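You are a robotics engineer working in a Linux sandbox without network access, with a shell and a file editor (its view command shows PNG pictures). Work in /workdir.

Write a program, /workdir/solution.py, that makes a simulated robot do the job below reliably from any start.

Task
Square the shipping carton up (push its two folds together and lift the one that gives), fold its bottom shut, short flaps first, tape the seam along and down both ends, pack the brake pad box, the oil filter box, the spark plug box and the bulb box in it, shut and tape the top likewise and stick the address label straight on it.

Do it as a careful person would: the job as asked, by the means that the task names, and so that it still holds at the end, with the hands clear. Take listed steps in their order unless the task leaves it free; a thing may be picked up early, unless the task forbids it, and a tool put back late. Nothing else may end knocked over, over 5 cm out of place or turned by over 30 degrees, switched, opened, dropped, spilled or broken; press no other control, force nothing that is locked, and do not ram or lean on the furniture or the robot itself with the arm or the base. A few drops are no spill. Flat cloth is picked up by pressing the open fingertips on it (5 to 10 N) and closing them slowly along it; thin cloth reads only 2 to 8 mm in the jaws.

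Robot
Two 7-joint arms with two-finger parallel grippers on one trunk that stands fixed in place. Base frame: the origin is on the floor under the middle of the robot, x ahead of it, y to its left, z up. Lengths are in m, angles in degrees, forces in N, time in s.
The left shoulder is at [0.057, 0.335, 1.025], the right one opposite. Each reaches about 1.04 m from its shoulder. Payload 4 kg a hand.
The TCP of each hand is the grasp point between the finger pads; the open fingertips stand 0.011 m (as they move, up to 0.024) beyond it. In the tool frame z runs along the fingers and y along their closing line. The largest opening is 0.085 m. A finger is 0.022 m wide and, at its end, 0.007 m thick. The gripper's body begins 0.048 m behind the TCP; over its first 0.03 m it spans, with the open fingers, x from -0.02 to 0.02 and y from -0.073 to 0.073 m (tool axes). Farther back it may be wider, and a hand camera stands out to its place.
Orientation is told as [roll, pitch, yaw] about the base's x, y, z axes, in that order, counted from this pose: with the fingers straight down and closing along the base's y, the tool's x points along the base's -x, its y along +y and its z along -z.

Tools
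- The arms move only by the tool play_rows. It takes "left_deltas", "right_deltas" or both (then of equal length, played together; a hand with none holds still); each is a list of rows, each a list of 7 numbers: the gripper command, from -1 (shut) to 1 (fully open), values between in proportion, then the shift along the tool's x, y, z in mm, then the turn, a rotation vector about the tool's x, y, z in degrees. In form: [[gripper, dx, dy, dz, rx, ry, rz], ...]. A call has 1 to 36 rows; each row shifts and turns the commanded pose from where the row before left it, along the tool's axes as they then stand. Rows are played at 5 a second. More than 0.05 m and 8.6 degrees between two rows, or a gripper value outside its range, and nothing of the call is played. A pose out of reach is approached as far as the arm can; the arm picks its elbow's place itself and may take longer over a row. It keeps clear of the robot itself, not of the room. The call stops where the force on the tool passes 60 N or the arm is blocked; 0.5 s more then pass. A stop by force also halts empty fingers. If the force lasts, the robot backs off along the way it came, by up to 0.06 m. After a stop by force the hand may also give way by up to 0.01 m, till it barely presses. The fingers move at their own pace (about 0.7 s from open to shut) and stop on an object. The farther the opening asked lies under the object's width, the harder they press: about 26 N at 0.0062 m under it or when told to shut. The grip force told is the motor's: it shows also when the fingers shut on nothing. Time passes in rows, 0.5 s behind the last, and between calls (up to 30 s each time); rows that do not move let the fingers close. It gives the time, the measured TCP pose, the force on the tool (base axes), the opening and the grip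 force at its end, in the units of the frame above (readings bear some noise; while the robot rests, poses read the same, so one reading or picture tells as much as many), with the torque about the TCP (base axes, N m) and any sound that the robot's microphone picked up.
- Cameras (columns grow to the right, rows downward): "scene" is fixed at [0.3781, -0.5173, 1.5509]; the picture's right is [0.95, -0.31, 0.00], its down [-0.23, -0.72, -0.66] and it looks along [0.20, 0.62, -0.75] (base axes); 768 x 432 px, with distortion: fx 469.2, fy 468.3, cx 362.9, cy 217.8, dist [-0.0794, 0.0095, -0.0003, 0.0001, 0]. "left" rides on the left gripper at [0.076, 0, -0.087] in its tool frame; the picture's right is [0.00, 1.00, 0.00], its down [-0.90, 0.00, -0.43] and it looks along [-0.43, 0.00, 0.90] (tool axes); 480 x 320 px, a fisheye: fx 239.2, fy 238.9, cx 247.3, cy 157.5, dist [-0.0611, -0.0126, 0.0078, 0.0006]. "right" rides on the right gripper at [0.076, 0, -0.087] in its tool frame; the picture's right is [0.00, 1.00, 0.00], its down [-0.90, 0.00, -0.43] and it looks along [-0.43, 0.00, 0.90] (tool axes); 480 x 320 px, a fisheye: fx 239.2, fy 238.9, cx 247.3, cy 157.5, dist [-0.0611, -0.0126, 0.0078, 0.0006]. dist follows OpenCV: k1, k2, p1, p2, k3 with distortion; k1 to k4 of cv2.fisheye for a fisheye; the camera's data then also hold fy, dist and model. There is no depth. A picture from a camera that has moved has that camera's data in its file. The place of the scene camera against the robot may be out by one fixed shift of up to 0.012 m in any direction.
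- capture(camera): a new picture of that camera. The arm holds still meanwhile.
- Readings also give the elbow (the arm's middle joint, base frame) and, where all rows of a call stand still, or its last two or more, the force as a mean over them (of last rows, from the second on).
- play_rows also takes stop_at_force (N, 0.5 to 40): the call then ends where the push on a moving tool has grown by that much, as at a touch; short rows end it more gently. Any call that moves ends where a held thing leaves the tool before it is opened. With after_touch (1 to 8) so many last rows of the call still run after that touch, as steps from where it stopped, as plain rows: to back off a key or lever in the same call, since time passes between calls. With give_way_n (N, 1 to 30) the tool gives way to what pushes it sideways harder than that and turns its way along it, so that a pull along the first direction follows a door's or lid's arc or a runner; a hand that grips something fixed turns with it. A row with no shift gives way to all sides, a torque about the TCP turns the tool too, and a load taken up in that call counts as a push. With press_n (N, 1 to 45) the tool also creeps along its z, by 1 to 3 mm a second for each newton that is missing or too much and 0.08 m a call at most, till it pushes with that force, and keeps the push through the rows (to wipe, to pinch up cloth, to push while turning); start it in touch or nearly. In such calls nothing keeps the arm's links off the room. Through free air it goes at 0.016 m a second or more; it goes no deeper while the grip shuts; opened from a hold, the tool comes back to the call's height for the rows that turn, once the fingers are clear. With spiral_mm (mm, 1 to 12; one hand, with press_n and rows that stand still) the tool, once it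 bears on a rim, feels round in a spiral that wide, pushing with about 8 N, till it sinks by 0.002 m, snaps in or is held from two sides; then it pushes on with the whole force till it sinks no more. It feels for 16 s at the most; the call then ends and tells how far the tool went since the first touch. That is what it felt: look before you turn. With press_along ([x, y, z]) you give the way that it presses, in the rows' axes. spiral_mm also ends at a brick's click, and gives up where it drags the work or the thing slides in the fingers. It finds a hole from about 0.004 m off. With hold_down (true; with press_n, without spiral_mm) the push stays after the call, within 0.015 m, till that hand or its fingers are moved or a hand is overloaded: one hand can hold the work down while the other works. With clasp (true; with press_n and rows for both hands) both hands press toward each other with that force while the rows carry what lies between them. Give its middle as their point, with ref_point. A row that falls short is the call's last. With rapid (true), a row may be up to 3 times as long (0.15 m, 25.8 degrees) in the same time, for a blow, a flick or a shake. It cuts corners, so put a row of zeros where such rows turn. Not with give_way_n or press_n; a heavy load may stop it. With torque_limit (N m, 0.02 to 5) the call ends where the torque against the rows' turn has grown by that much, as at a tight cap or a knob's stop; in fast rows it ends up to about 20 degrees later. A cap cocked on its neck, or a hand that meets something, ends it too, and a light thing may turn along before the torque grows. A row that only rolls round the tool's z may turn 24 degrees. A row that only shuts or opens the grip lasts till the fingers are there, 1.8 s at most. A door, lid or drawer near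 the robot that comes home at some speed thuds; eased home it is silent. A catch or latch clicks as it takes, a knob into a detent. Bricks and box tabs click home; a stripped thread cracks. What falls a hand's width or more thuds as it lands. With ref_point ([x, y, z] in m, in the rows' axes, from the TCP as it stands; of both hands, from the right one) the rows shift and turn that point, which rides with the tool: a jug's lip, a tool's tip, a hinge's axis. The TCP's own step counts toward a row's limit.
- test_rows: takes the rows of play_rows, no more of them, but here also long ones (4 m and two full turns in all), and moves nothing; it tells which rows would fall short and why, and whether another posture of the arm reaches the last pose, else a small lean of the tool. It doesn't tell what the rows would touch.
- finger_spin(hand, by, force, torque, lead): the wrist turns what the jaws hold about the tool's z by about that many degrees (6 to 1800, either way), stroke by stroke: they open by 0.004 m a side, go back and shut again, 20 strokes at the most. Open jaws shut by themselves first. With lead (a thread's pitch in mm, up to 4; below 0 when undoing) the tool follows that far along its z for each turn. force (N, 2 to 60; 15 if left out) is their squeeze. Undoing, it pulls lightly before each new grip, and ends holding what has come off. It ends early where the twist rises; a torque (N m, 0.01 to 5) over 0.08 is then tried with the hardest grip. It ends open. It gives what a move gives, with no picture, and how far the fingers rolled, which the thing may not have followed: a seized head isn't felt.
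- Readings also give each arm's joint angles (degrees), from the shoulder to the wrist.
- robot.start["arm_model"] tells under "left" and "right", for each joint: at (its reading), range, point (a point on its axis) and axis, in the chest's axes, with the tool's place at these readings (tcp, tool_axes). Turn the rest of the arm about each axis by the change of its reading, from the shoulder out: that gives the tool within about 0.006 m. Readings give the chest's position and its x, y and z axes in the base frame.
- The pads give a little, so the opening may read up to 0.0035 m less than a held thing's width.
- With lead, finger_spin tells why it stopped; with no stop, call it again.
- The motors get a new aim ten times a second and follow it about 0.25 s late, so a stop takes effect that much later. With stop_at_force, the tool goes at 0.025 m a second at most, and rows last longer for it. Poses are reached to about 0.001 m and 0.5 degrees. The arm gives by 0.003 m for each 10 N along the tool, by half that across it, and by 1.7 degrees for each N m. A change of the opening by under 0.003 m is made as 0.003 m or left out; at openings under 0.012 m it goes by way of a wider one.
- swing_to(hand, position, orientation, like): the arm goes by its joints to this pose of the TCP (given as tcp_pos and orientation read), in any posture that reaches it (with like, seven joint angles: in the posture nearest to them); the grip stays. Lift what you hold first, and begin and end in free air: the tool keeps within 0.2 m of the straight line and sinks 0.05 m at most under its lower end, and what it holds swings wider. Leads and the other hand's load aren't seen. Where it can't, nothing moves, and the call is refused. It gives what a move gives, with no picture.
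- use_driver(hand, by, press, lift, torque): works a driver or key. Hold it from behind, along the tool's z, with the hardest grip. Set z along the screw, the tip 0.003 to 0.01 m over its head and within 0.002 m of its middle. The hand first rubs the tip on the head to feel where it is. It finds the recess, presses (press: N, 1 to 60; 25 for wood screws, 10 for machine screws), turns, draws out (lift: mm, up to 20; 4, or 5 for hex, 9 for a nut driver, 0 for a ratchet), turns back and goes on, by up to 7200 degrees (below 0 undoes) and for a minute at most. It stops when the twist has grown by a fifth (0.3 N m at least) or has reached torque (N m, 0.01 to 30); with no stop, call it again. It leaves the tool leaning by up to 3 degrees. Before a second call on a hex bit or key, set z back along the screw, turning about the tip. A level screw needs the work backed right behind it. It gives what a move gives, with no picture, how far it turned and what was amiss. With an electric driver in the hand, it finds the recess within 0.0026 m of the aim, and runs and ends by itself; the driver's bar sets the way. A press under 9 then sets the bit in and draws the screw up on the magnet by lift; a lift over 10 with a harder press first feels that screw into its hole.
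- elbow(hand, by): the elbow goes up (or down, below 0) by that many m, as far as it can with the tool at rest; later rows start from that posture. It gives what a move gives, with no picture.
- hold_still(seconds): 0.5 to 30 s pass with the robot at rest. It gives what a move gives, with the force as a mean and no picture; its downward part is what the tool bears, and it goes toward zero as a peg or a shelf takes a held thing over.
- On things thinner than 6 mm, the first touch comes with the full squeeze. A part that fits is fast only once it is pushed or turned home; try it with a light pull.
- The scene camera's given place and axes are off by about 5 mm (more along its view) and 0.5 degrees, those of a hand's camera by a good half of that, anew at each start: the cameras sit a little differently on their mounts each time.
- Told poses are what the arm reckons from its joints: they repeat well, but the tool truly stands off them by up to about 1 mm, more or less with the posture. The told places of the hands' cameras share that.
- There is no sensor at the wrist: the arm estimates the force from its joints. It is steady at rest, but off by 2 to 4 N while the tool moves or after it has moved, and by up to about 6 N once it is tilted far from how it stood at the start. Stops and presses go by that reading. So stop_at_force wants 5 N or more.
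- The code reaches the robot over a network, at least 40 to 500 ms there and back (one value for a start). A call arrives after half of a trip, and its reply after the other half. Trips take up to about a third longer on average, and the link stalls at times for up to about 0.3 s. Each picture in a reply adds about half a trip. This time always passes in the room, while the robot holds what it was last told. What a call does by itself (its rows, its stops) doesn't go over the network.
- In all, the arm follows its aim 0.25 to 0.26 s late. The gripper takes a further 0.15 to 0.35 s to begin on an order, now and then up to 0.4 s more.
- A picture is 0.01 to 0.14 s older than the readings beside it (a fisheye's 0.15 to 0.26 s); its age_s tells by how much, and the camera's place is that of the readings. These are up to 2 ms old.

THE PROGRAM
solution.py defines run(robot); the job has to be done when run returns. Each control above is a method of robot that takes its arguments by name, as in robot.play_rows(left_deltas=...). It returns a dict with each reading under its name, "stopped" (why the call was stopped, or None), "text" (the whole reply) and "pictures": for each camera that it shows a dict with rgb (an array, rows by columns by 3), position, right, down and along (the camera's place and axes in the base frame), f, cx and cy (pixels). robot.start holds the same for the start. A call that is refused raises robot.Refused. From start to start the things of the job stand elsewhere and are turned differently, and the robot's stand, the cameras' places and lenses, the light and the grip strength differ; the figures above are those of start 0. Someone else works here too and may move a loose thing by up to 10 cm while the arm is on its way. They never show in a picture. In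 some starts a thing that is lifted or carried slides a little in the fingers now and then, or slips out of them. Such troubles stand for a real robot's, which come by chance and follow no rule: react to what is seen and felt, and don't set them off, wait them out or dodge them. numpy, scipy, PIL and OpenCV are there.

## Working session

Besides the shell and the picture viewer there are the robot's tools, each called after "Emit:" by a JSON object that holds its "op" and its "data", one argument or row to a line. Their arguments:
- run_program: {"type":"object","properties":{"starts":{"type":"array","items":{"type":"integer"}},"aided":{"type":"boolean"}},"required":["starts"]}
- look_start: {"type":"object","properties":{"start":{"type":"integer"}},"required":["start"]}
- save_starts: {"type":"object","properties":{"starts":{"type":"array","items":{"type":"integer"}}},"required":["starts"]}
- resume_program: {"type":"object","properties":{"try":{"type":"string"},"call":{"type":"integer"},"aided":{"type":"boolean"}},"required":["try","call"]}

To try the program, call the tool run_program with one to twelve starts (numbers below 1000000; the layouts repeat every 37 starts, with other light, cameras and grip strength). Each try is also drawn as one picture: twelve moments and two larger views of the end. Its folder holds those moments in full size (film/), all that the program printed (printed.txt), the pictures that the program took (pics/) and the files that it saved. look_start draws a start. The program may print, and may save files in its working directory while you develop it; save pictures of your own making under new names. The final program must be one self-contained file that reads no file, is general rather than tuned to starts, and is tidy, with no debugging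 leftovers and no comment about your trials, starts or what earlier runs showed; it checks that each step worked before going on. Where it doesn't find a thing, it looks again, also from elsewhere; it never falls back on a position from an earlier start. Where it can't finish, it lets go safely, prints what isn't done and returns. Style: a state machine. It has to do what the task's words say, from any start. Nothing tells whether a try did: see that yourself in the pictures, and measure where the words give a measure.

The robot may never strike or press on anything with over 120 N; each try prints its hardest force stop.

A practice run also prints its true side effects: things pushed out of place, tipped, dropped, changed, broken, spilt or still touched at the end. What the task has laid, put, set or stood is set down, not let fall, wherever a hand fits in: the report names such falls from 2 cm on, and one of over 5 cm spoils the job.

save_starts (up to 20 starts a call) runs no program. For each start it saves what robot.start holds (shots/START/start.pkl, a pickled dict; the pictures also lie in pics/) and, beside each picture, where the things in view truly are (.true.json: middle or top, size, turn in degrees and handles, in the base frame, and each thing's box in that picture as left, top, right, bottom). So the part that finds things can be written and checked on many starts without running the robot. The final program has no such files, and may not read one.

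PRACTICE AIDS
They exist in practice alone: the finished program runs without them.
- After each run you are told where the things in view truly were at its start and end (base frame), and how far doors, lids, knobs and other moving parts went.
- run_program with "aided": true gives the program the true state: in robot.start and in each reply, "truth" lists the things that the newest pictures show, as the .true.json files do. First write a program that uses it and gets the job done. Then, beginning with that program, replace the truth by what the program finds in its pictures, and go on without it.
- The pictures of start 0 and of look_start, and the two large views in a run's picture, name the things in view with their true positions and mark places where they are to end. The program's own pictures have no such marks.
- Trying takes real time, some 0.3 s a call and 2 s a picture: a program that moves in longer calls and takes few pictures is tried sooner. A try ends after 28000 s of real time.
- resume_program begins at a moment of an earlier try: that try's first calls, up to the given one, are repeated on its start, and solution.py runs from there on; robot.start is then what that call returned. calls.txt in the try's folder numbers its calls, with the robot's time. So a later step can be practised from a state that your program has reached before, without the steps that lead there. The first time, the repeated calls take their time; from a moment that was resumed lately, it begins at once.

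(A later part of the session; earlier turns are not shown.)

```bash
cd /workdir && cat src/base.py src/kin.py src/arms.py
```

```text
"""Squares up, folds, tapes, packs, shuts and labels a shipping carton with two arms.

The job is a state machine (class Job). Each state looks, acts, checks what it did and names the next state.
Lengths are in metres and angles in degrees.
"""
import re
from collections import Counter
from contextlib import suppress
from functools import partial

import cv2
import numpy as np
from scipy.ndimage import map_coordinates
from scipy.optimize import least_squares
from scipy.spatial.transform import Rotation as Rot

X, Y, Z = np.eye(3)
SIDE = {'left': 1, 'right': -1}
TABLE = 0.740
OPEN = 0.085
MAX_STRAIN = 10
MAX_VISITS = 7  # how often a state is begun before the job is given up

# The carton's frame lies in the middle of its walls: x across the seam, y along it, z up.
BOARD = 0.0035
HALF_WIDTH, HALF_LENGTH = 0.0785, 0.1135
FLAP = 0.076
LONG_HINGE, SHORT_HINGE = 0.0483, 0.0445
LID = 0.050
OPEN_END = LONG_HINGE + FLAP

BOXES = {  # colour and size
    'brake pad box': ('red', (0.090, 0.052, 0.030)),
    'oil filter box': ('yellow', (0.052, 0.052, 0.048)),
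    'spark plug box': ('blue', (0.085, 0.026, 0.026)),
    'bulb box': ('green', (0.070, 0.042, 0.038)),
}
SLOTS = {  # by which long wall each box is packed and where along it, so that the fingers fit in any order
    'brake pad box': (1, 0.057), 'oil filter box': (-1, -0.016), 'spark plug box': (-1, 0.059), 'bulb box': (1, -0.066),
}
LABEL = (0.160, 0.072)
FEEDER = (0.118, 0.120, 0.075)
HANDLE, ROLLER = 0.022, 0.012  # the tape gun: its handle's width and its roller's radius


class Trouble(Exception):
    """A step did not go as it should."""


# ---------------------------------------------------------------- geometry

def vec(*values):
    return np.array(values, float)


def unit(v):
    return np.asarray(v, float) / np.linalg.norm(v)


def sind(angle):
    return np.sin(np.radians(angle))


def cosd(angle):
    return np.cos(np.radians(angle))


def wrap(angle, period=360):
    return (np.asarray(angle) + period / 2) % period - period / 2


def skew(a):
    return np.array([[0, -a[2], a[1]], [a[2], 0, -a[0]], [-a[1], a[0], 0]])


def turn(axis, angle):
    return cv2.Rodrigues(unit(axis) * np.radians(angle))[0]


def rotvec(R):
    return cv2.Rodrigues(R)[0].ravel()


def axes(z, x):
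    """The orientation with this z axis and its x axis as near to x as can be."""
    z = unit(z)
    x = unit(x - z * (z @ x))
    return np.column_stack([x, np.cross(z, x), z])


FINGERS_DOWN = axes(-Z, -X)


class Pose:
    """A place and an orientation; for a hand also its opening w (None: as it is)."""

    def __init__(self, p, R=np.eye(3), w=None):
        self.p, self.R, self.w = np.array(p, float), np.array(R, float), w

    def __matmul__(self, other):
        if isinstance(other, Pose):
            return Pose(self.p + self.R @ other.p, self.R @ other.R, other.w)
        return self.p + np.asarray(other, float) @ self.R.T

    def __add__(self, shift):
        return Pose(self.p + shift, self.R, self.w)

    @property
    def yaw(self):
        return np.degrees(np.arctan2(self.R[1, 0], self.R[0, 0]))

    def inv(self):
        return Pose(-self.R.T @ self.p, self.R.T)

    def back(self, distance):
        return self + -distance * self.R[:, 2]

    def at_height(self, z):
        return Pose([*self.p[:2], z], self.R, self.w)

    def jaws(self, w):
        return Pose(self.p, self.R, w)

    def turned(self, axis, angle):
        return Pose(self.p, turn(axis, angle) @ self.R, self.w)


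def level(x, y, z, yaw=0.0):
    return Pose([x, y, z], turn(Z, yaw))


def steps(a, b, shift, angle):
    """How many steps of at most this shift and angle lead from pose a to pose b."""
    turned = np.degrees(np.linalg.norm(rotvec(a.R.T @ b.R)))
    return max(1, int(np.ceil(max(np.linalg.norm(b.p - a.p) / shift, turned / angle) - 1e-6)))


def between(a, b, n):
    """n evenly spaced poses after a, ending at b."""
    whole, w = rotvec(a.R.T @ b.R), a.w if b.w is None else b.w
    return [Pose(a.p + (b.p - a.p) * k / n, a.R @ cv2.Rodrigues(whole * k / n)[0], w) for k in range(1, n + 1)]


# ---------------------------------------------------------------- the hand

CAMERA = Pose([0.076, 0, -0.087], axes([-0.43, 0, 0.903], Y))


def tip_reach(w):
    """How far the fingertips stand beyond the TCP at opening w."""
    return 0.024 - 0.057 * (1 - np.sqrt(1 - ((w / 2 - 0.006) / 0.057) ** 2))


def tip_at(point, R, w, x=0.0, y=0.0):
    """The hand's pose that puts the spot (x, y) of the fingertips' end plane at the point."""
    return Pose(point - R @ vec(x, y, tip_reach(w)), R, w)


def touching(point, normal, R, w):
    """The hand's pose in which the fingertips just touch, at the point, a face with this outward normal."""
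    x, y, _ = -np.clip(R.T @ normal * 20, -1, 1)
    return tip_at(point, R, w, 0.011 * x, (w / 2 + 0.007) * y)


def looking(eye, target, down=-X):
    """The pose of the open hand whose camera looks from the eye at the target."""
    along = np.subtract(target, eye)
    return (Pose(eye, axes(along, np.cross(down, along))) @ CAMERA.inv()).jaws(OPEN)


# ---------------------------------------------------------------- the arms

class Kin:
    """Kinematics of one arm, to foresee the postures that a path leads through."""

    def __init__(self, start, hand):
        model = start['arm_model'][hand]
        origin, chest = np.array(start['chest position']), np.array(start['chest axes'])
        self.side = SIDE[hand]
        self.elbow_room = 0.33  # a wall stands close on the left
        self.at = np.array(model['at'])
        self.lo, self.hi = np.array(model['range']).T
        self.points = np.array(model['point']) @ chest + origin
        self.axes = np.array([unit(a) for a in model['axis']]) @ chest
        self.tool = Pose(model['tcp'] @ chest + origin, Rot.from_matrix((model['tool_axes'] @ chest).T).as_matrix())
        self.K = np.array([skew(a) for a in self.axes])
        self.K2 = self.K @ self.K

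    def fk(self, q):
        """The tool's pose, and a point and the axis of each joint."""
        R, t, points, axes_ = np.eye(3), np.zeros(3), np.empty((7, 3)), np.empty((7, 3))
        d = np.radians(np.asarray(q) - self.at)[:, None, None]
        for i, T in enumerate(np.eye(3) + np.sin(d) * self.K + (1 - np.cos(d)) * self.K2):
            points[i], axes_[i] = R @ self.points[i] + t, R @ self.axes[i]
            R = R @ T
            t = points[i] - R @ self.points[i]
        return Pose(t, R) @ self.tool, points, axes_

    def ik(self, goal, q, fixed=()):
        """The posture nearest to q that reaches the goal, joint limits aside; None if there is none."""
        q = np.array(q, float)
        for _ in range(40):
            tool, points, axes_ = self.fk(q)
            miss = np.r_[goal.p - tool.p, 0.3 * rotvec(goal.R @ tool.R.T)]
            if np.linalg.norm(miss) < 5e-4:
                return q
            J = np.vstack([np.cross(axes_, tool.p - points).T, 0.3 * axes_.T])
            J[:, list(fixed)] = 0
            dq = np.degrees(J.T @ np.linalg.solve(J @ J.T + 1e-4 * np.eye(6), miss))
            q += dq * min(1, 25 / max(1e-9, abs(dq).max()))
        return None

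    def trace(self, q, poses):
        """The postures along the straight legs through the poses; None if the arm can't follow."""
        a, out = self.fk(q)[0], [np.array(q, float)]
        for b in poses:
            for c in between(a, b, steps(a, b, 0.04, 8)):
                out.append(self.ik(c, out[-1]))
                if out[-1] is None:
                    return None
            a = b
        return out

    def strain(self, qs):
        """How awkward the worst of these postures is; from MAX_STRAIN on it is not to be taken."""
        if qs is None:
            return np.inf
        worst = 0
        for q in qs:
            elbow = self.fk(q)[1][3]
            out = self.side * elbow[1]
            room = np.minimum(q - self.lo, self.hi - q)
            cost = np.sum(np.maximum(0, 12 - room) ** 2) / 10 + (q[2] / 70) ** 2 + (q[4] / 130) ** 4
            cost += max(0, 0.2 - out) * 10 + max(0, 1.05 - elbow[2]) * 60 + max(0, -elbow[0]) * 50
            cost += (max(0, elbow[1] - self.elbow_room) / 0.019) ** 2
            cost += sum(5 * np.exp(-(bend / 22) ** 2 - (cosd(twist) / 0.4) ** 2)  # singular shoulder or wrist
                        for bend, twist in (q[[1, 2]], q[[5, 4]]))
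            worst = max(worst, cost)
        return worst

    def can_follow(self, q, poses):
        """Whether the poses are in reach without the elbow going to the wall."""
        elbows = [self.fk(posture)[1][3, 1] for posture in self.trace(q, poses) or []]
        return bool(elbows) and max(elbows) < max(self.elbow_room + 0.07, elbows[0] + 0.005)

    def postures(self, pose):
        """Postures that reach the pose: the elbow at many places, the wrist either way over."""
        d = pose.p - 0.31 * pose.R[:, 2] - self.points[1]
        seeds = ([-self.side * np.degrees(np.arctan2(d[1], d[0])), 45, 0, 85, a, b, 0]
                 for b in (60, -60) for a in (0, 70, -70))
        middle = next((q for q in (self.ik(pose, s, [2]) for s in seeds) if q is not None), None)
        found = []
        for sweep in (range(0, 91, 10), range(-10, -91, -10)):
            q = middle
            for j3 in sweep:
                if q is None or (q := self.ik(pose, np.r_[q[:2], j3, q[3:]], [2])) is None:
                    break
                found += [wrap(q), wrap(q * [1, 1, 1, 1, 1, -1, 1] + [0, 0, 0, 0, 180, 0, 180])]
        return [q for q in found if self.strain([q]) < MAX_STRAIN]

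    def best_postures(self, path, now):
        """(strain, posture) at the path's start, those first that are near and follow it easily."""
        ranked = []
        def price(strain, q): return strain + abs(q - now).max() / 150
        for q in sorted(self.postures(path[0]), key=lambda q: price(self.strain([q]), q)):
            if len(ranked) > 3 and price(self.strain([q]), q) > price(*ranked[0]):
                break
            strain = self.strain(self.trace(q, path[1:]))
            if strain < MAX_STRAIN:
                ranked = sorted(ranked + [(strain, q)], key=lambda r: price(*r))
        return ranked


class Arms:
    """Moves the two hands along paths of poses."""

    def __init__(self, robot):
        self.robot, self.reply = robot, robot.start
        self.kin = {hand: Kin(robot.start, hand) for hand in SIDE}
        self.aim = {hand: self.pose(hand) for hand in SIDE}
        self.holding, self.taken_at = {}, {}

    def pose(self, hand):
        R = Rot.from_euler('xyz', self.reply[hand + '_orientation'], degrees=True).as_matrix() @ FINGERS_DOWN
        return Pose(self.reply[hand + '_tcp_pos'], R, min(OPEN, self.reply[hand + '_gripper_width']))

    def joints(self, hand):
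        return vec(*self.reply[hand + '_joint angles'])

    def take(self, reply):
        """Notes a reply; returns why the call fell short, if it did."""
        self.reply = reply
        unreached = re.search('.*out of reach.*', reply['text'])
        why = reply['stopped'] or unreached and unreached[0]
        if why:
            self.aim = {hand: self.pose(hand).jaws(aim.w) for hand, aim in self.aim.items()}
        return why

    def strain(self, hand, path):
        """How awkward the arm gets if it follows the path from where it is."""
        postures = self.kin[hand].trace(self.joints(hand), path)
        return self.kin[hand].strain(postures and postures[1:])

    def move(self, speed=0.2, spin=40, wait=0, touch=None, **paths):
        """Leads the hands through their poses, in step. With touch, ends at that force and tells if it did."""
        paths = {hand: [path] if isinstance(path, Pose) else path for hand, path in paths.items()}
        for hand, path in paths.items():
            if not self.kin[hand].can_follow(self.joints(hand), path):
                raise Trouble(f'the {hand} arm cannot follow its path')
        rows = {hand: [self.aim[hand]] for hand in paths}
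        for i in range(max(map(len, paths.values()))):
            legs = {hand: (rows[hand][-1], path[min(i, len(path) - 1)]) for hand, path in paths.items()}
            n = max(steps(a, b, speed / 5, spin / 5) for a, b in legs.values())
            for hand, (a, b) in legs.items():
                rows[hand] += between(a, b, n)
        return self.play({hand: poses[1:] + poses[-1:] * round(5 * wait) for hand, poses in rows.items()}, touch)

    def play(self, rows, touch):
        """Plays one pose a row, in as many calls as that takes."""
        def delta(a, b):
            step = a.inv() @ b
            return np.r_[np.clip(2 * b.w / OPEN - 1, -1, 1), 1000 * step.p, np.degrees(rotvec(step.R))].tolist()

        while all(rows.values()):
            call = {hand + '_deltas': [delta(a, b) for a, b in zip([self.aim[hand]] + poses, poses[:36])]
                    for hand, poses in rows.items()}
            try:
                reply = self.robot.play_rows(**call, **({'stop_at_force': touch} if touch else {}))
            except self.robot.Refused as refusal:
                raise Trouble(refusal) from None
            row = re.search(r'row (\d+)', reply['stopped'] or '')
            done = int(row[1]) if row else 36
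            self.aim.update({hand: poses[:done][-1] for hand, poses in rows.items()})
            rows, aim = {hand: poses[done:] for hand, poses in rows.items()}, self.aim
            why = self.take(reply)
            if why and 'left the tool' in why:
                for hand in [hand for hand in self.holding if hand + ' hand' in why]:
                    raise Trouble(f'the {self.holding.pop(hand)} slipped out of the fingers')
                # Both fingers had merely been pressing on something.
                rows = rows if all(rows.values()) else {hand: [aim[hand]] for hand in rows}
                count = max(map(len, rows.values()))
                rows = {hand: between(self.aim[hand], aim[hand], 3) + rows.get(hand, [aim[hand]] * count)
                        for hand in SIDE}
            elif why and touch and reply['stopped']:
                return True
            elif why:
                raise Trouble(why)
        return False

    def swing(self, hand, posture, splits=2):
        """Takes the arm to a posture by its joints, in stages if it must."""
        pose = self.kin[hand].fk(posture)[0]
        angles = Rot.from_matrix(pose.R @ FINGERS_DOWN.T).as_euler('xyz', degrees=True)
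        try:
            reply = self.robot.swing_to(hand=hand, position=pose.p.tolist(), orientation=angles.tolist(),
                                        like=posture.tolist())
        except self.robot.Refused:
            halfway = (posture + self.joints(hand)) / 2
            return splits > 0 and self.swing(hand, halfway, splits - 1) and self.swing(hand, posture, splits - 1)
        self.aim[hand] = pose.jaws(self.aim[hand].w)
        if why := self.take(reply):
            raise Trouble(why)
        return True

    def reach(self, wait=0, **paths):
        """Brings the hands through free air to the start of their paths, in postures fit for the rest."""
        paths = {hand: [path] if isinstance(path, Pose) else path for hand, path in paths.items()}
        for hand, path in paths.items():
            self.ease(hand, path, 2.5)
        self.move(wait=wait, **{hand: path[0] for hand, path in paths.items()})
        for hand, path in paths.items():
            self.ease(hand, path, 5)

    def ease(self, hand, path, bearable):
        """Swings the arm to the path's start if it follows the path with less strain from another posture."""
        direct = self.strain(hand, path)
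        if direct > bearable:
            ranked = self.kin[hand].best_postures(path, self.joints(hand))
            swung = any(self.swing(hand, posture) for strain, posture in ranked if strain + 1.5 < direct)
            if not swung and direct > MAX_STRAIN:
                raise Trouble(f"the work is out of the {hand} arm's reach")

    def grasp(self, hand, name, w, width):
        """Closes the fingers to the opening w and makes sure that they hold something of this width."""
        self.move(wait=0.8, **{hand: self.aim[hand].jaws(w)})
        if abs(self.pose(hand).w - width) > 0.005 or self.reply[hand + '_grasp_force'] < 4:
            self.move(wait=0.4, **{hand: self.aim[hand].jaws(self.pose(hand).w + 0.012)})
            raise Trouble(f'the fingers missed the {name}')
        self.holding[hand], self.taken_at[hand] = name, self.aim[hand]

    def release(self, hand, w):
        del self.holding[hand]
        self.move(wait=0.4, **{hand: self.aim[hand].jaws(w)})

    def pause(self, seconds):
        self.take(self.robot.hold_still(seconds=seconds))
```

```bash
cd /workdir && cat src/paths.py src/grips.py src/eyes.py src/dbg.py
```

```text
# ---------------------------------------------------------------- the hands' poses for each step

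def leaning(x, y, camera=X):
    """Fingers that point down, tipped by these angles toward x and y."""
    return axes([sind(x) / cosd(x), sind(y) / cosd(y), -1], camera)


def surveying(side, middle, turned):
    """A hand high over its half of the table, the camera upright or turned a quarter."""
    eye = vec(middle[0] + 0.1 - turned * (middle[0] - 0.42), middle[1] + 0.27 * side, TABLE + 0.41)
    return looking(eye, middle + (vec(-0.02, 0.14 * side, 0) if turned else vec(0.03, 0.2 * side, 0)),
                   -side * Y if turned else -X)


def viewing(side, middle):
    """A hand that looks down from its own side at the carton, whose middle is given."""
    half_height = middle[2] - TABLE
    return looking(middle + vec(-0.02, 0.2 * side, max(half_height + 0.25, 0.36)), middle - 0.03 * X)


def facing_end(side):
    """A hand that looks at an end wall."""
    return looking(vec(0, side * (HALF_LENGTH + 0.14), 0.15), vec(0, side * HALF_LENGTH, 0))


def on_flat(side, z):
    """Fingertips over one half of the flat carton."""
    return tip_at(vec(0, 0.115 * side, z), leaning(0, -6 * side), 0.05)


def fold_places(shear):
    """Where the left and the right fold are to be, in the flat carton's frame, once it is open by this angle."""
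    left = vec(0, np.interp(shear, [10, 60], [0.185, 0.095]), BOARD)
    return left, left + vec(0, -0.22 - 0.15 * cosd(shear), 0.15 * sind(shear))


def on_fold(side, shear, gap=0.0):
    """A hand that pushes its fold toward the other one, along the carton's diagonal."""
    left, right = fold_places(shear)
    bite = np.interp(shear, [2, 6, 15, 40, 80], [0.008, 0.014, 0.013, 0.007, 0.002]) - gap
    push = bite * unit(left - right) - BOARD * sind(shear) * Y
    if side > 0:
        lean = np.interp(shear, [40, 90], [5, 33])
        return tip_at(vec(0, (left - push)[1], 0.0016 + 0.022 * sind(lean)), leaning(0, -lean, Y), 0.05, x=-0.011)
    return tip_at(right + push - np.interp(shear, [50, 85], [0, 0.005]) * Z, leaning(0, 20), 0.03, y=0.015)


def on_roof(shear, dip, w=0.06):
    """The right hand on the upper wall of the opened carton."""
    return tip_at(fold_places(shear)[1] + vec(0, 0.026, BOARD - dip), leaning(0, 20), w, y=-w / 2)


def middle_height(roll):
    """The height of the carton's middle as it rolls on the table: 0 is upright, 90 lying, 180 bottom up."""
    return TABLE + HALF_WIDTH * abs(sind(roll)) + max(LID * cosd(roll), -OPEN_END * cosd(roll))


def clasping(side, camera, tilt, gap):
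    """A nearly level hand on an end wall, its camera turned from straight up, its wrist tilted toward the camera."""
    up = turn(Y, camera) @ Z
    R = axes(-side * cosd(tilt) * Y - sind(tilt) * up, up)
    return touching(side * (HALF_LENGTH + gap) * Y, side * Y, R, 0.05)


def steering(carton, side, gap):
    """A hand that comes slanting down on an end wall, from its own side however the carton is turned."""
    out = side * carton.R[:, 1]
    return touching(carton.p + (HALF_LENGTH + gap) * out + 0.012 * Z, out, leaning(10, -45 * side, -out), 0.05)


def on_flap(out, angle, radius, R, dip=0.004, aside=0.0, w=0.002):
    """Fingertips on the upper flap of the wall that faces out, so far from its hinge and aside from its middle."""
    hinge = out * (vec(HALF_WIDTH, HALF_LENGTH, 0) - BOARD) + (LONG_HINGE if out[0] else SHORT_HINGE) * Z
    rise, normal = cosd(angle) * Z - sind(angle) * out, sind(angle) * Z + cosd(angle) * out
    return touching(hinge + radius * rise + (BOARD - dip) * normal + aside * (Y if out[0] else X), normal, R, w)


def on_short_flap(side, angle, dip=0.004):
    """The right hand ends near its hinge and leaning away, which leaves the middle to the left hand."""
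    radius, lean = (np.interp(angle, [40, 100], ends) for ends in
                    (([0.055, 0.055], [25, 15]) if side > 0 else ([0.055, 0.03], [25, 50])))
    return on_flap(side * Y, angle, radius, leaning(12, -side * lean), dip, -0.025)


def on_both_short_flaps(w):
    """The left hand, its outer finger staying on the left flap while the inner one opens onto the right flap."""
    return tip_at(vec(-0.025, 0.042, SHORT_HINGE - 0.018), leaning(12, -13), w, y=-w / 2)


def on_long_flap(side, angle, dip=0.004):
    """The left hand takes the near long flap, the right hand the far one."""
    radius = np.interp(angle, [0, 35], [0.066, 0.047])
    return on_flap(-side * X, angle, radius, leaning(16, -32 * side), dip, -0.025 if side > 0 else -0.07)


def astride_seam(z, w):
    """The left hand with a finger on each long flap, at the end that the tape reaches last."""
    return tip_at(vec(0, 0.085, LID + z), leaning(0, -25, -Y), w, x=-0.011)


def beside_seam(z):
    """The left hand on the far long flap, out of the tape gun's way."""
    return touching(vec(0.066, 0.06, LID + z), Z, leaning(-24, -19), 0.002)


def behind_gun(z):
    """The left hand in the middle of the lid, where the carton cannot spin round it."""
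    return touching(vec(0.02, -0.005, LID + z), Z, leaning(-19, -22), 0.002)


GUN_GRIP = Pose([-0.1825, 0.0335, 0], leaning(30, 0), 0)
GUN_HEIGHT = TABLE + 0.029
GUN_PARTS = [(Pose([-0.147, 0.0335, 0]), (0.294, 0.022, 0.03)),
             *((level(-0.103, 0.0605, 0, yaw), (0.104, 0.04, 0.058)) for yaw in (0, 45, 90, 135))]


def by_tail(slope, roll):
    """The right hand on the end of the handle, which slopes down to the roller; roll turns the hand on itself."""
    hand = leaning(40 + slope * 2 / 3, 0, Z) @ turn(Z, roll)
    return Pose([-0.255 * cosd(slope), GUN_GRIP.p[1], 0.255 * sind(slope)], hand)


def by_roller(grip):
    """The usual grip, shifted so that it has the roller where this grip has it."""
    return Pose(GUN_GRIP.R @ grip.R.T @ grip.p, GUN_GRIP.R, 0)


def gun_at(y, z, lean):
    """The gun with its roller in the seam's plane, so far over the lid, and its handle leaning ahead."""
    return Pose([0, y, LID + z], turn(X, -lean) @ axes(-X, -Z))


def gun_on(y, z, lean, normal):
    """The gun with its roller pressed on a face. Arm and wrist give way, so it is led deeper by as much."""
    gun = gun_at(y, z, lean) + ROLLER * normal
    lever, force = gun.R @ GUN_GRIP.p, -TAPE_FORCE * normal
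    return gun + 0.0005 * force + 0.044 * np.cross(np.cross(lever, force), lever)


# The gun's way round the carton, as (y, z, lean).
TAPE_FORCE = 8
TAPE_APPROACH = [(-0.17, 0.08, -10), (-0.14, -0.06, -30)]
FIRST_END = [(-HALF_LENGTH, -0.062, -30), (-HALF_LENGTH, -0.03, -28), (-HALF_LENGTH, -0.005, -25)]
FIRST_CORNER = [(-0.112, 0.013, -20), (-0.101, 0.014, -12)]
SEAM_START = [(-0.097, 0, -10), (-0.05, 0, 5)]
SEAM_REST = [(-0.05, 0, 5), (0.01, 0, 18), (0.06, 0, 33), (0.108, 0, 50)]
LAST_CORNER = [(0.124, 0.008, 54), (0.128, -0.006, 54)]
LAST_END = [(HALF_LENGTH, -0.011, 54), (HALF_LENGTH, -0.03, 54), (HALF_LENGTH, -0.062, 54)]
TAPE_CUT = [(0.14, -0.062, 50), (0.21, -0.045, 30), (0.17, 0.065, 45)]
TAPE_RETURN = [(0.11, 0.068, 50), (0.03, 0.068, 30), (-0.05, 0.068, 5), (-0.13, 0.068, -8)]
TAPE_WAY = TAPE_APPROACH + FIRST_END + SEAM_START + SEAM_REST + LAST_END + TAPE_CUT + TAPE_RETURN

PINCH_DEPTH = 0.013


def pinching(pitch, skewed, w, depth=PINCH_DEPTH):
    """The left hand on the label's end, skewed to its length; the frame lies at that end, x along the label."""
    return tip_at(depth * X, turn(Y, pitch) @ turn(Z, skewed) @ axes(X, -Y), w)


def laying_label(angle, skewed):
    """The held end of the label comes down on an arc round the place of its free end."""
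    end = vec(HALF_WIDTH / 2, 0.145 * cosd(angle) - LABEL[0] / 2, LID + 0.002 + 0.145 * sind(angle))
    pitch = np.interp(angle, [4, 45], [25, 12])
    return Pose(end + 0.011 * sind(pitch) * abs(sind(skewed)) * Z, turn(Z, -90)) @ pinching(pitch, skewed, 0, 0)


def dabbing(y, z):
    """The right hand's fingertips over the label."""
    return touching(vec(HALF_WIDTH / 2, y, LID + z), Z, leaning(0, 25, Y), 0.035)


def hand_points(w):
    """Points on the outside of the fingers, their links and the camera."""
    tip = tip_reach(w)
    profile = [(w / 2, tip), (w / 2 + 0.007, tip), (w / 2 + 0.009, tip - 0.03), (w / 2 + 0.031, tip - 0.048),
               (0.06 + 0.15 * w, -0.085)]
    finger = np.concatenate([np.linspace(a, b, 6) for a, b in zip(profile, profile[1:])])
    return np.array([(x, side * y, z) for y, z in finger for side in (1, -1) for x in (-0.011, 0, 0.011)]
                    + [(x, y, -0.083) for x in (-0.053, 0.063, 0.097) for y in (-0.015, 0.015)])


def clearance(points, blocks):
    """The least distance of the points from blocks, given as (pose, size); below 0 inside."""
    gaps = [abs(pose.inv() @ points) - np.divide(size, 2) for pose, size in blocks]
    return min((np.linalg.norm(np.maximum(gap, 0), axis=-1) + np.minimum(gap.max(-1), 0)).min() for gap in gaps)


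def rightmost(blocks):
    return min((pose @ cuboid(size))[..., 1].min() for pose, size in blocks)


def box_grips(name, pose, size, blocks):
    """Ways to take a box across its width, best first.

    Each is (merit, the hand's pose, the hand's pose in the frame of the box's foot once it is held).
    """
    length, width, height = size
    depth = min(height - 0.006, 0.024)
    ways = []
    for yaw in range(0, 360, 90 if length - width < 0.002 else 180):
        box = pose.turned(Z, yaw)
        for offset in np.linspace(-1, 1, 5) * (length / 2 - 0.022):
            pitch = max(5, np.degrees((abs(SLOTS[name][1]) - offset - 0.048) / 0.11))  # away from the carton's end wall
            held = tip_at(vec(offset, 0, height - depth + 0.008 * sind(pitch)), leaning(-pitch, 0), width - 0.0035)
            for roll in (0, 14, -14, 28, -28):
                w = min(OPEN, width * cosd(roll) + height * abs(sind(roll)) + 0.01)
                rise = (w / 2 + 0.007) * abs(sind(roll)) - height / 2 * (1 - cosd(roll))
                hand = box @ Pose(rise * Z, turn(X, roll)) @ (held + -height / 2 * Z).jaws(w)
                room = min(clearance(hand.back(d) @ hand_points(w), blocks) for d in np.arange(0, 0.09, 0.01))
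                cost = abs(offset) / 8 + rise / 2 + 0.004 * (wrap(box.yaw + 20) / 120) ** 4
                ways.append((min(room, 0.012) - cost, hand, held))
    return sorted(ways, key=lambda way: -way[0])


def packing(name, width, held):
    """The hand with a box over the carton, and in the box's slot, where it leans to keep its links off the wall."""
    side, y = SLOTS[name]
    over = level(0, 0.035, OPEN_END + 0.04, -90 * np.sign(y))
    foot = Pose([0, y, 2 * BOARD - LID + 0.002 + width / 2 * sind(17)], over.R)
    hand = foot.turned(Y, -17 * side) @ held
    outmost = max(side * (hand @ hand_points(width + 0.007))[:, 0])
    return over @ held, hand + side * (HALF_WIDTH - 2 * BOARD - outmost) * X


class Eyes:
    """Finds the things of the job with the two hands' cameras."""

    def __init__(self, robot, arms):
        self.robot, self.arms = robot, arms
        self.grey, self.mount = {}, {hand: np.zeros(6) for hand in SIDE}

    def view(self, hand):
        picture = self.robot.capture(camera=hand)['pictures'][hand]
        return View(picture, self.grey[hand], self.mount[hand], self.arms.pose(hand).w)

    def views(self, **poses):
        self.arms.reach(wait=0.4, **poses)
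        return [self.view(hand) for hand in poses]

    def find(self, what, near, stations, fit):
        """Looks from stations(near) until fit(views, near) is sure of the thing, from elsewhere if it is not."""
        offsets = [vec(0, 0, 0), vec(-0.06, 0, 0.06), vec(0.02, 0, 0.03)]
        for _ in range(4):
            views = self.views(**{hand: station + offsets[0] for hand, station in stations(near).items()})
            pose, form, match = fit(views, near)
            if match < 0.5:
                offsets = offsets[1:] + offsets[:1]
            elif np.linalg.norm(pose.p - near.p) < 0.04:
                return pose, form
            else:
                near = pose
        raise Trouble(f'the {what} is not to be seen')

    def survey(self):
        """The table's near edge, and the poses of carton, tape gun, label and boxes."""
        first = [View(self.robot.start['pictures'][hand]) for hand in SIDE]
        self.grey = {hand: view.grey for hand, view in zip(SIDE, first)}
        edge = table_edge(first)
        flat = level(edge + 0.16, fit_flat(first, level(edge + 0.16, 0, TABLE))[0].p[1], TABLE)
        second, turned = (self.views(**{hand: surveying(side, flat.p, quarter) for hand, side in SIDE.items()})
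                          for quarter in (False, True))
        carton = self.calibrate(fit_flat(second, flat)[0], first, second, turned)
        gun = fit_gun(second[1:], flat + vec(0.21, -0.38, GUN_HEIGHT - TABLE))[0]
        label = fit_label(second[:1], flat + vec(0.17, 0.3, FEEDER[2]))[0]
        boxes = {name: fit_box(name, [second[0], turned[0]], flat + vec(-0.04, 0.33, 0))[:2] for name in BOXES}
        return edge, carton, gun, label, boxes

    def calibrate(self, flat, *pairs):
        """Works out how the cameras sit on their mounts from pairs of views of the flat carton."""
        patches = [view.patch('brown', flat.p, 0.15) for pair in pairs for view in pair]
        points = borders(flat_shape(), 16)

        def pixels(x):
            mounts = list(x[3:].reshape(2, 6)) * len(pairs)
            return [patch.view.project(level(x[0], x[1], TABLE, x[2]) @ points, mount)
                    for patch, mount in zip(patches, mounts)]

        spread = np.r_[0.02, 0.02, 5, ([0.0015] * 3 + [0.0025] * 3) * 2]
        x, share = fit_outline(patches, pixels, np.r_[flat.p[:2], flat.yaw, np.zeros(12)], spread)
        if share < 0.8:
            return flat
        self.mount = dict(zip(SIDE, x[3:].reshape(2, 6)))
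        for pair in pairs:
            for hand, view in zip(SIDE, pair):
                view.mount = self.mount[hand]
        return level(x[0], x[1], TABLE, x[2])

    def carton(self, near, fit):
        return self.find('carton', near, lambda pose: {hand: viewing(side, pose.at_height(max(pose.p[2], 0.79)).p)
                                                       for hand, side in SIDE.items()}, fit)

    def gun(self, near):
        def stations(pose):
            middle = pose @ vec(-0.19, 0.04, 0)
            return {'right': looking(middle + 0.29 * Z, middle)}
        return self.find('tape gun', near, stations, fit_gun)

    def gun_grip(self):
        for _ in range(2):
            grip, match = fit_gun_grip(self.view('right'), self.arms.pose('right'))
            if match > 0.6:
                return grip
        raise Trouble('the tape gun sits badly in the hand')

    def box(self, name, near):
        return self.find(name, near, lambda pose: {'left': looking(pose.p + vec(0.02, -0.04, 0.31), pose.p)},
                         partial(fit_box, name))

    def contents(self, carton):
        """The boxes that show in the open carton."""
        found = set()
        for view in self.views(**{hand: viewing(side, carton.p) for hand, side in SIDE.items()}):
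            inside = Patch(view, view.clear).drawn(view.project(borders(carton @ cuboid((0.15, 0.22, 0.1)))))
            found |= {name for name in BOXES if (grow(view.coloured(BOXES[name][0]), -1) & inside).sum() > 60}
        return found

    def label(self, near):
        return self.find('label', near, lambda pose: {'left': looking(pose.p + 0.24 * Z, pose.p)}, fit_label)[0]

    def taped(self, carton):
        """Whether tape covers all of the seam and runs down both ends."""
        views = self.views(**{hand: carton @ facing_end(side) for hand, side in SIDE.items()})
        return all(taped_spots(*seen, carton).all() for seen in zip(views, SIDE.values()))

    def expect(self, what, patch, faces, play=0.005):
        """The last look before a touch."""
        if patch.astray(faces, play) > 0.04:
            raise Trouble(f'the {what} is not where it was')


# ================= development only
import json, inspect, os
np.set_printoptions(precision=3, suppress=True, linewidth=200)
def P4(p): return [round(float(v), 4) for v in (*p.p, p.yaw)]
class Spy:
    def __init__(s, r): s.r = r; s.start = r.start; s.Refused = r.Refused; s.T = {}; s.n = RESUME['call'] if RESUME else 0; s.last = r.start; s.log = open('log.jsonl', 'w'); s.note('start', {}, r.start)
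    def tag(s):
        f = inspect.currentframe(); t = []
        while f:
            if isinstance(f.f_locals.get('self'), (Job, Eyes)) and f.f_code.co_name not in ('both', 'come_down', 'go_up', 'find', 'views', 'view', '<listcomp>'): t.append('%s:%d' % (f.f_code.co_name, f.f_lineno))
            f = f.f_back
        return '/'.join(t[::-1])
    def note(s, name, kw, r):
        if 'truth' in r: s.T = {t['name'].replace('shipping carton ', ''): t for t in r['truth']}
        d = {k: v for k, v in r.items() if k not in ('pictures', 'text', 'arm_model')}
        d['tail'] = [l for l in r.get('text', '').split('\n') if not re.match(r'(left|right)(_| joints allow)|clock|chest', l)]
        d.update(n=s.n, name=name, tag=s.tag(), kw=kw)
        s.log.write(json.dumps(d, default=lambda a: np.asarray(a).tolist()) + '\n'); s.log.flush()
        if name != 'capture': s.last = r
        if r.get('stopped') or 'out of reach' in r.get('text', ''): print('  !', s.n, d['tag'], ' | '.join(d['tail'])[-150:].replace('; the commanded pose is now the measured one', ''), file=OUT)
    def __getattr__(s, name):
        def call(**kw):
            s.n += 1
            try: r = getattr(s.r, name)(**kw)
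            except s.Refused as e: s.n -= 1; s.note('refused', kw, s.last); raise
            s.note(name, kw, r); return r
        return call
    def carton(s):
        T = s.T; out = ' '.join('%s=%g' % (''.join(w[0] for w in n.replace('back', 'K').split()), t['now']) for n, t in sorted(T.items()) if abs(t.get('now', 0)) > 0.5 and n not in ('back wall', 'right wall'))
        if 'left wall' in T and 'right wall' in T:
            a, b = vec(*T['left wall']['centre']), vec(*T['right wall']['centre']); out = '%s %.1f ' % (np.round((a + b) / 2, 4).tolist(), np.degrees(np.arctan2(b[0] - a[0], a[1] - b[1]))) + out
        return out
OUT = open('out.txt', 'w', buffering=1)
_find = Eyes.find
def find(self, what, near, stations, fit, *a, **k):
    def fit2(views, near):
        r = fit(views, near); t = next((t for n, t in self.robot.T.items() if what in n and 'feeder' not in n), None)
        print('   see', self.robot.n, what, P4(r[0]), *[np.round(np.asarray(x, float), 2) for x in r[1:]], '| true', self.robot.carton() if what == 'carton' else t and (t['centre'], t['yaw'], t['tilt'], t.get('handles', '')), file=OUT)
        return r
    return _find(self, what, near, stations, fit2, *a, **k)
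Eyes.find = find
def debug(self):
    self.robot.capture(camera='scene'); print('   dbg', self.robot.n, self.robot.carton(), file=OUT)
Eyes.debug = debug
def dump(o):
    if isinstance(o, Pose): return {'Pose': [o.p.tolist(), o.R.tolist(), o.w]}
    if isinstance(o, set): return {'set': list(o)}
    return {'arr': o.tolist()} if isinstance(o, np.ndarray) else o.item()
def undump(d): return Pose(*d['Pose']) if 'Pose' in d else np.array(d['arr']) if 'arr' in d else set(d['set']) if 'set' in d else d
def note_state(job, name):
    r = job.arms.robot
    st = dict(call=r.n, state=name, job={k: v for k, v in vars(job).items() if k not in ('arms', 'eyes')}, eyes=dict(grey=job.eyes.grey, mount=job.eyes.mount),
              arms=dict(aim=job.arms.aim, holding=job.arms.holding), room=job.arms.kin['left'].elbow_room, model=MODEL)
    open('states.jsonl', 'a').write(json.dumps(st, default=dump) + '\n')
    print('#', name, 'call', r.n, 't', r.last['clock'], file=OUT)
_astray = Patch.astray
def astray(self, faces, play):
    r = _astray(self, faces, play); print('   astray', SPY.n, round(r, 3), file=OUT); return r
Patch.astray = astray
_fgg = fit_gun_grip
def fit_gun_grip(view, hand):
    g, m = _fgg(view, hand); t = SPY.T.get('red tape gun'); out = ''
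    if t:
        I = (hand @ g.inv()).inv(); c, h = I @ t['centre'], I @ t['handles'][0]; out = 'roller err x %.0f z %.0f' % (1000 * (c[0] + 0.1395), 1000 * (c[2] + 1.49 * (c[2] - h[2])))
    print('   grip', SPY.n, (1000 * (g.p - GUN_GRIP.p)).round(1), 'droop %.1f' % -np.degrees(rotvec(g.R @ GUN_GRIP.R.T))[1], round(m, 2), out, 'F', SPY.last['right_grasp_force'], file=OUT)
    return g, m
def logged(name):
    f = getattr(Job, name)
    def state(self):
        note_state(self, name)
        if name == STOP and SPY.n > (RESUME or {}).get('call', 0): return None
        try: return f(self)
        except Trouble as e:
            import traceback; print('TROUBLE', SPY.n, e, [(f.name, f.lineno) for f in traceback.extract_tb(e.__traceback__)][1:4], file=OUT); raise
    state.__name__ = name; setattr(Job, name, state)
for _n in list(vars(Job))[list(vars(Job)).index('survey'):list(vars(Job)).index('recover')]:
    if len(inspect.signature(getattr(Job, _n)).parameters) == 1: logged(_n)
def run(robot):
    global MODEL, SPY
    MODEL = RESUME['model'] if RESUME else {k: robot.start[k] for k in ('arm_model', 'chest position', 'chest axes')}
    spy = SPY = Spy(robot); spy.start = spy.last = {**robot.start, **MODEL}
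    job = Job(spy); state = job.survey
    if RESUME:
        if any(np.linalg.norm(job.arms.pose(h).p - RESUME['arms']['aim'][h].p) > 0.006 for h in SIDE): return print('REPLAY DIVERGED')
        for o, k in ((job, 'job'), (job.eyes, 'eyes'), (job.arms, 'arms')): vars(o).update(RESUME[k])
        job.arms.kin['left'].elbow_room = RESUME['room']; state = getattr(job, RESUME['state'])
    job.work(state); note_state(job, 'end')
```

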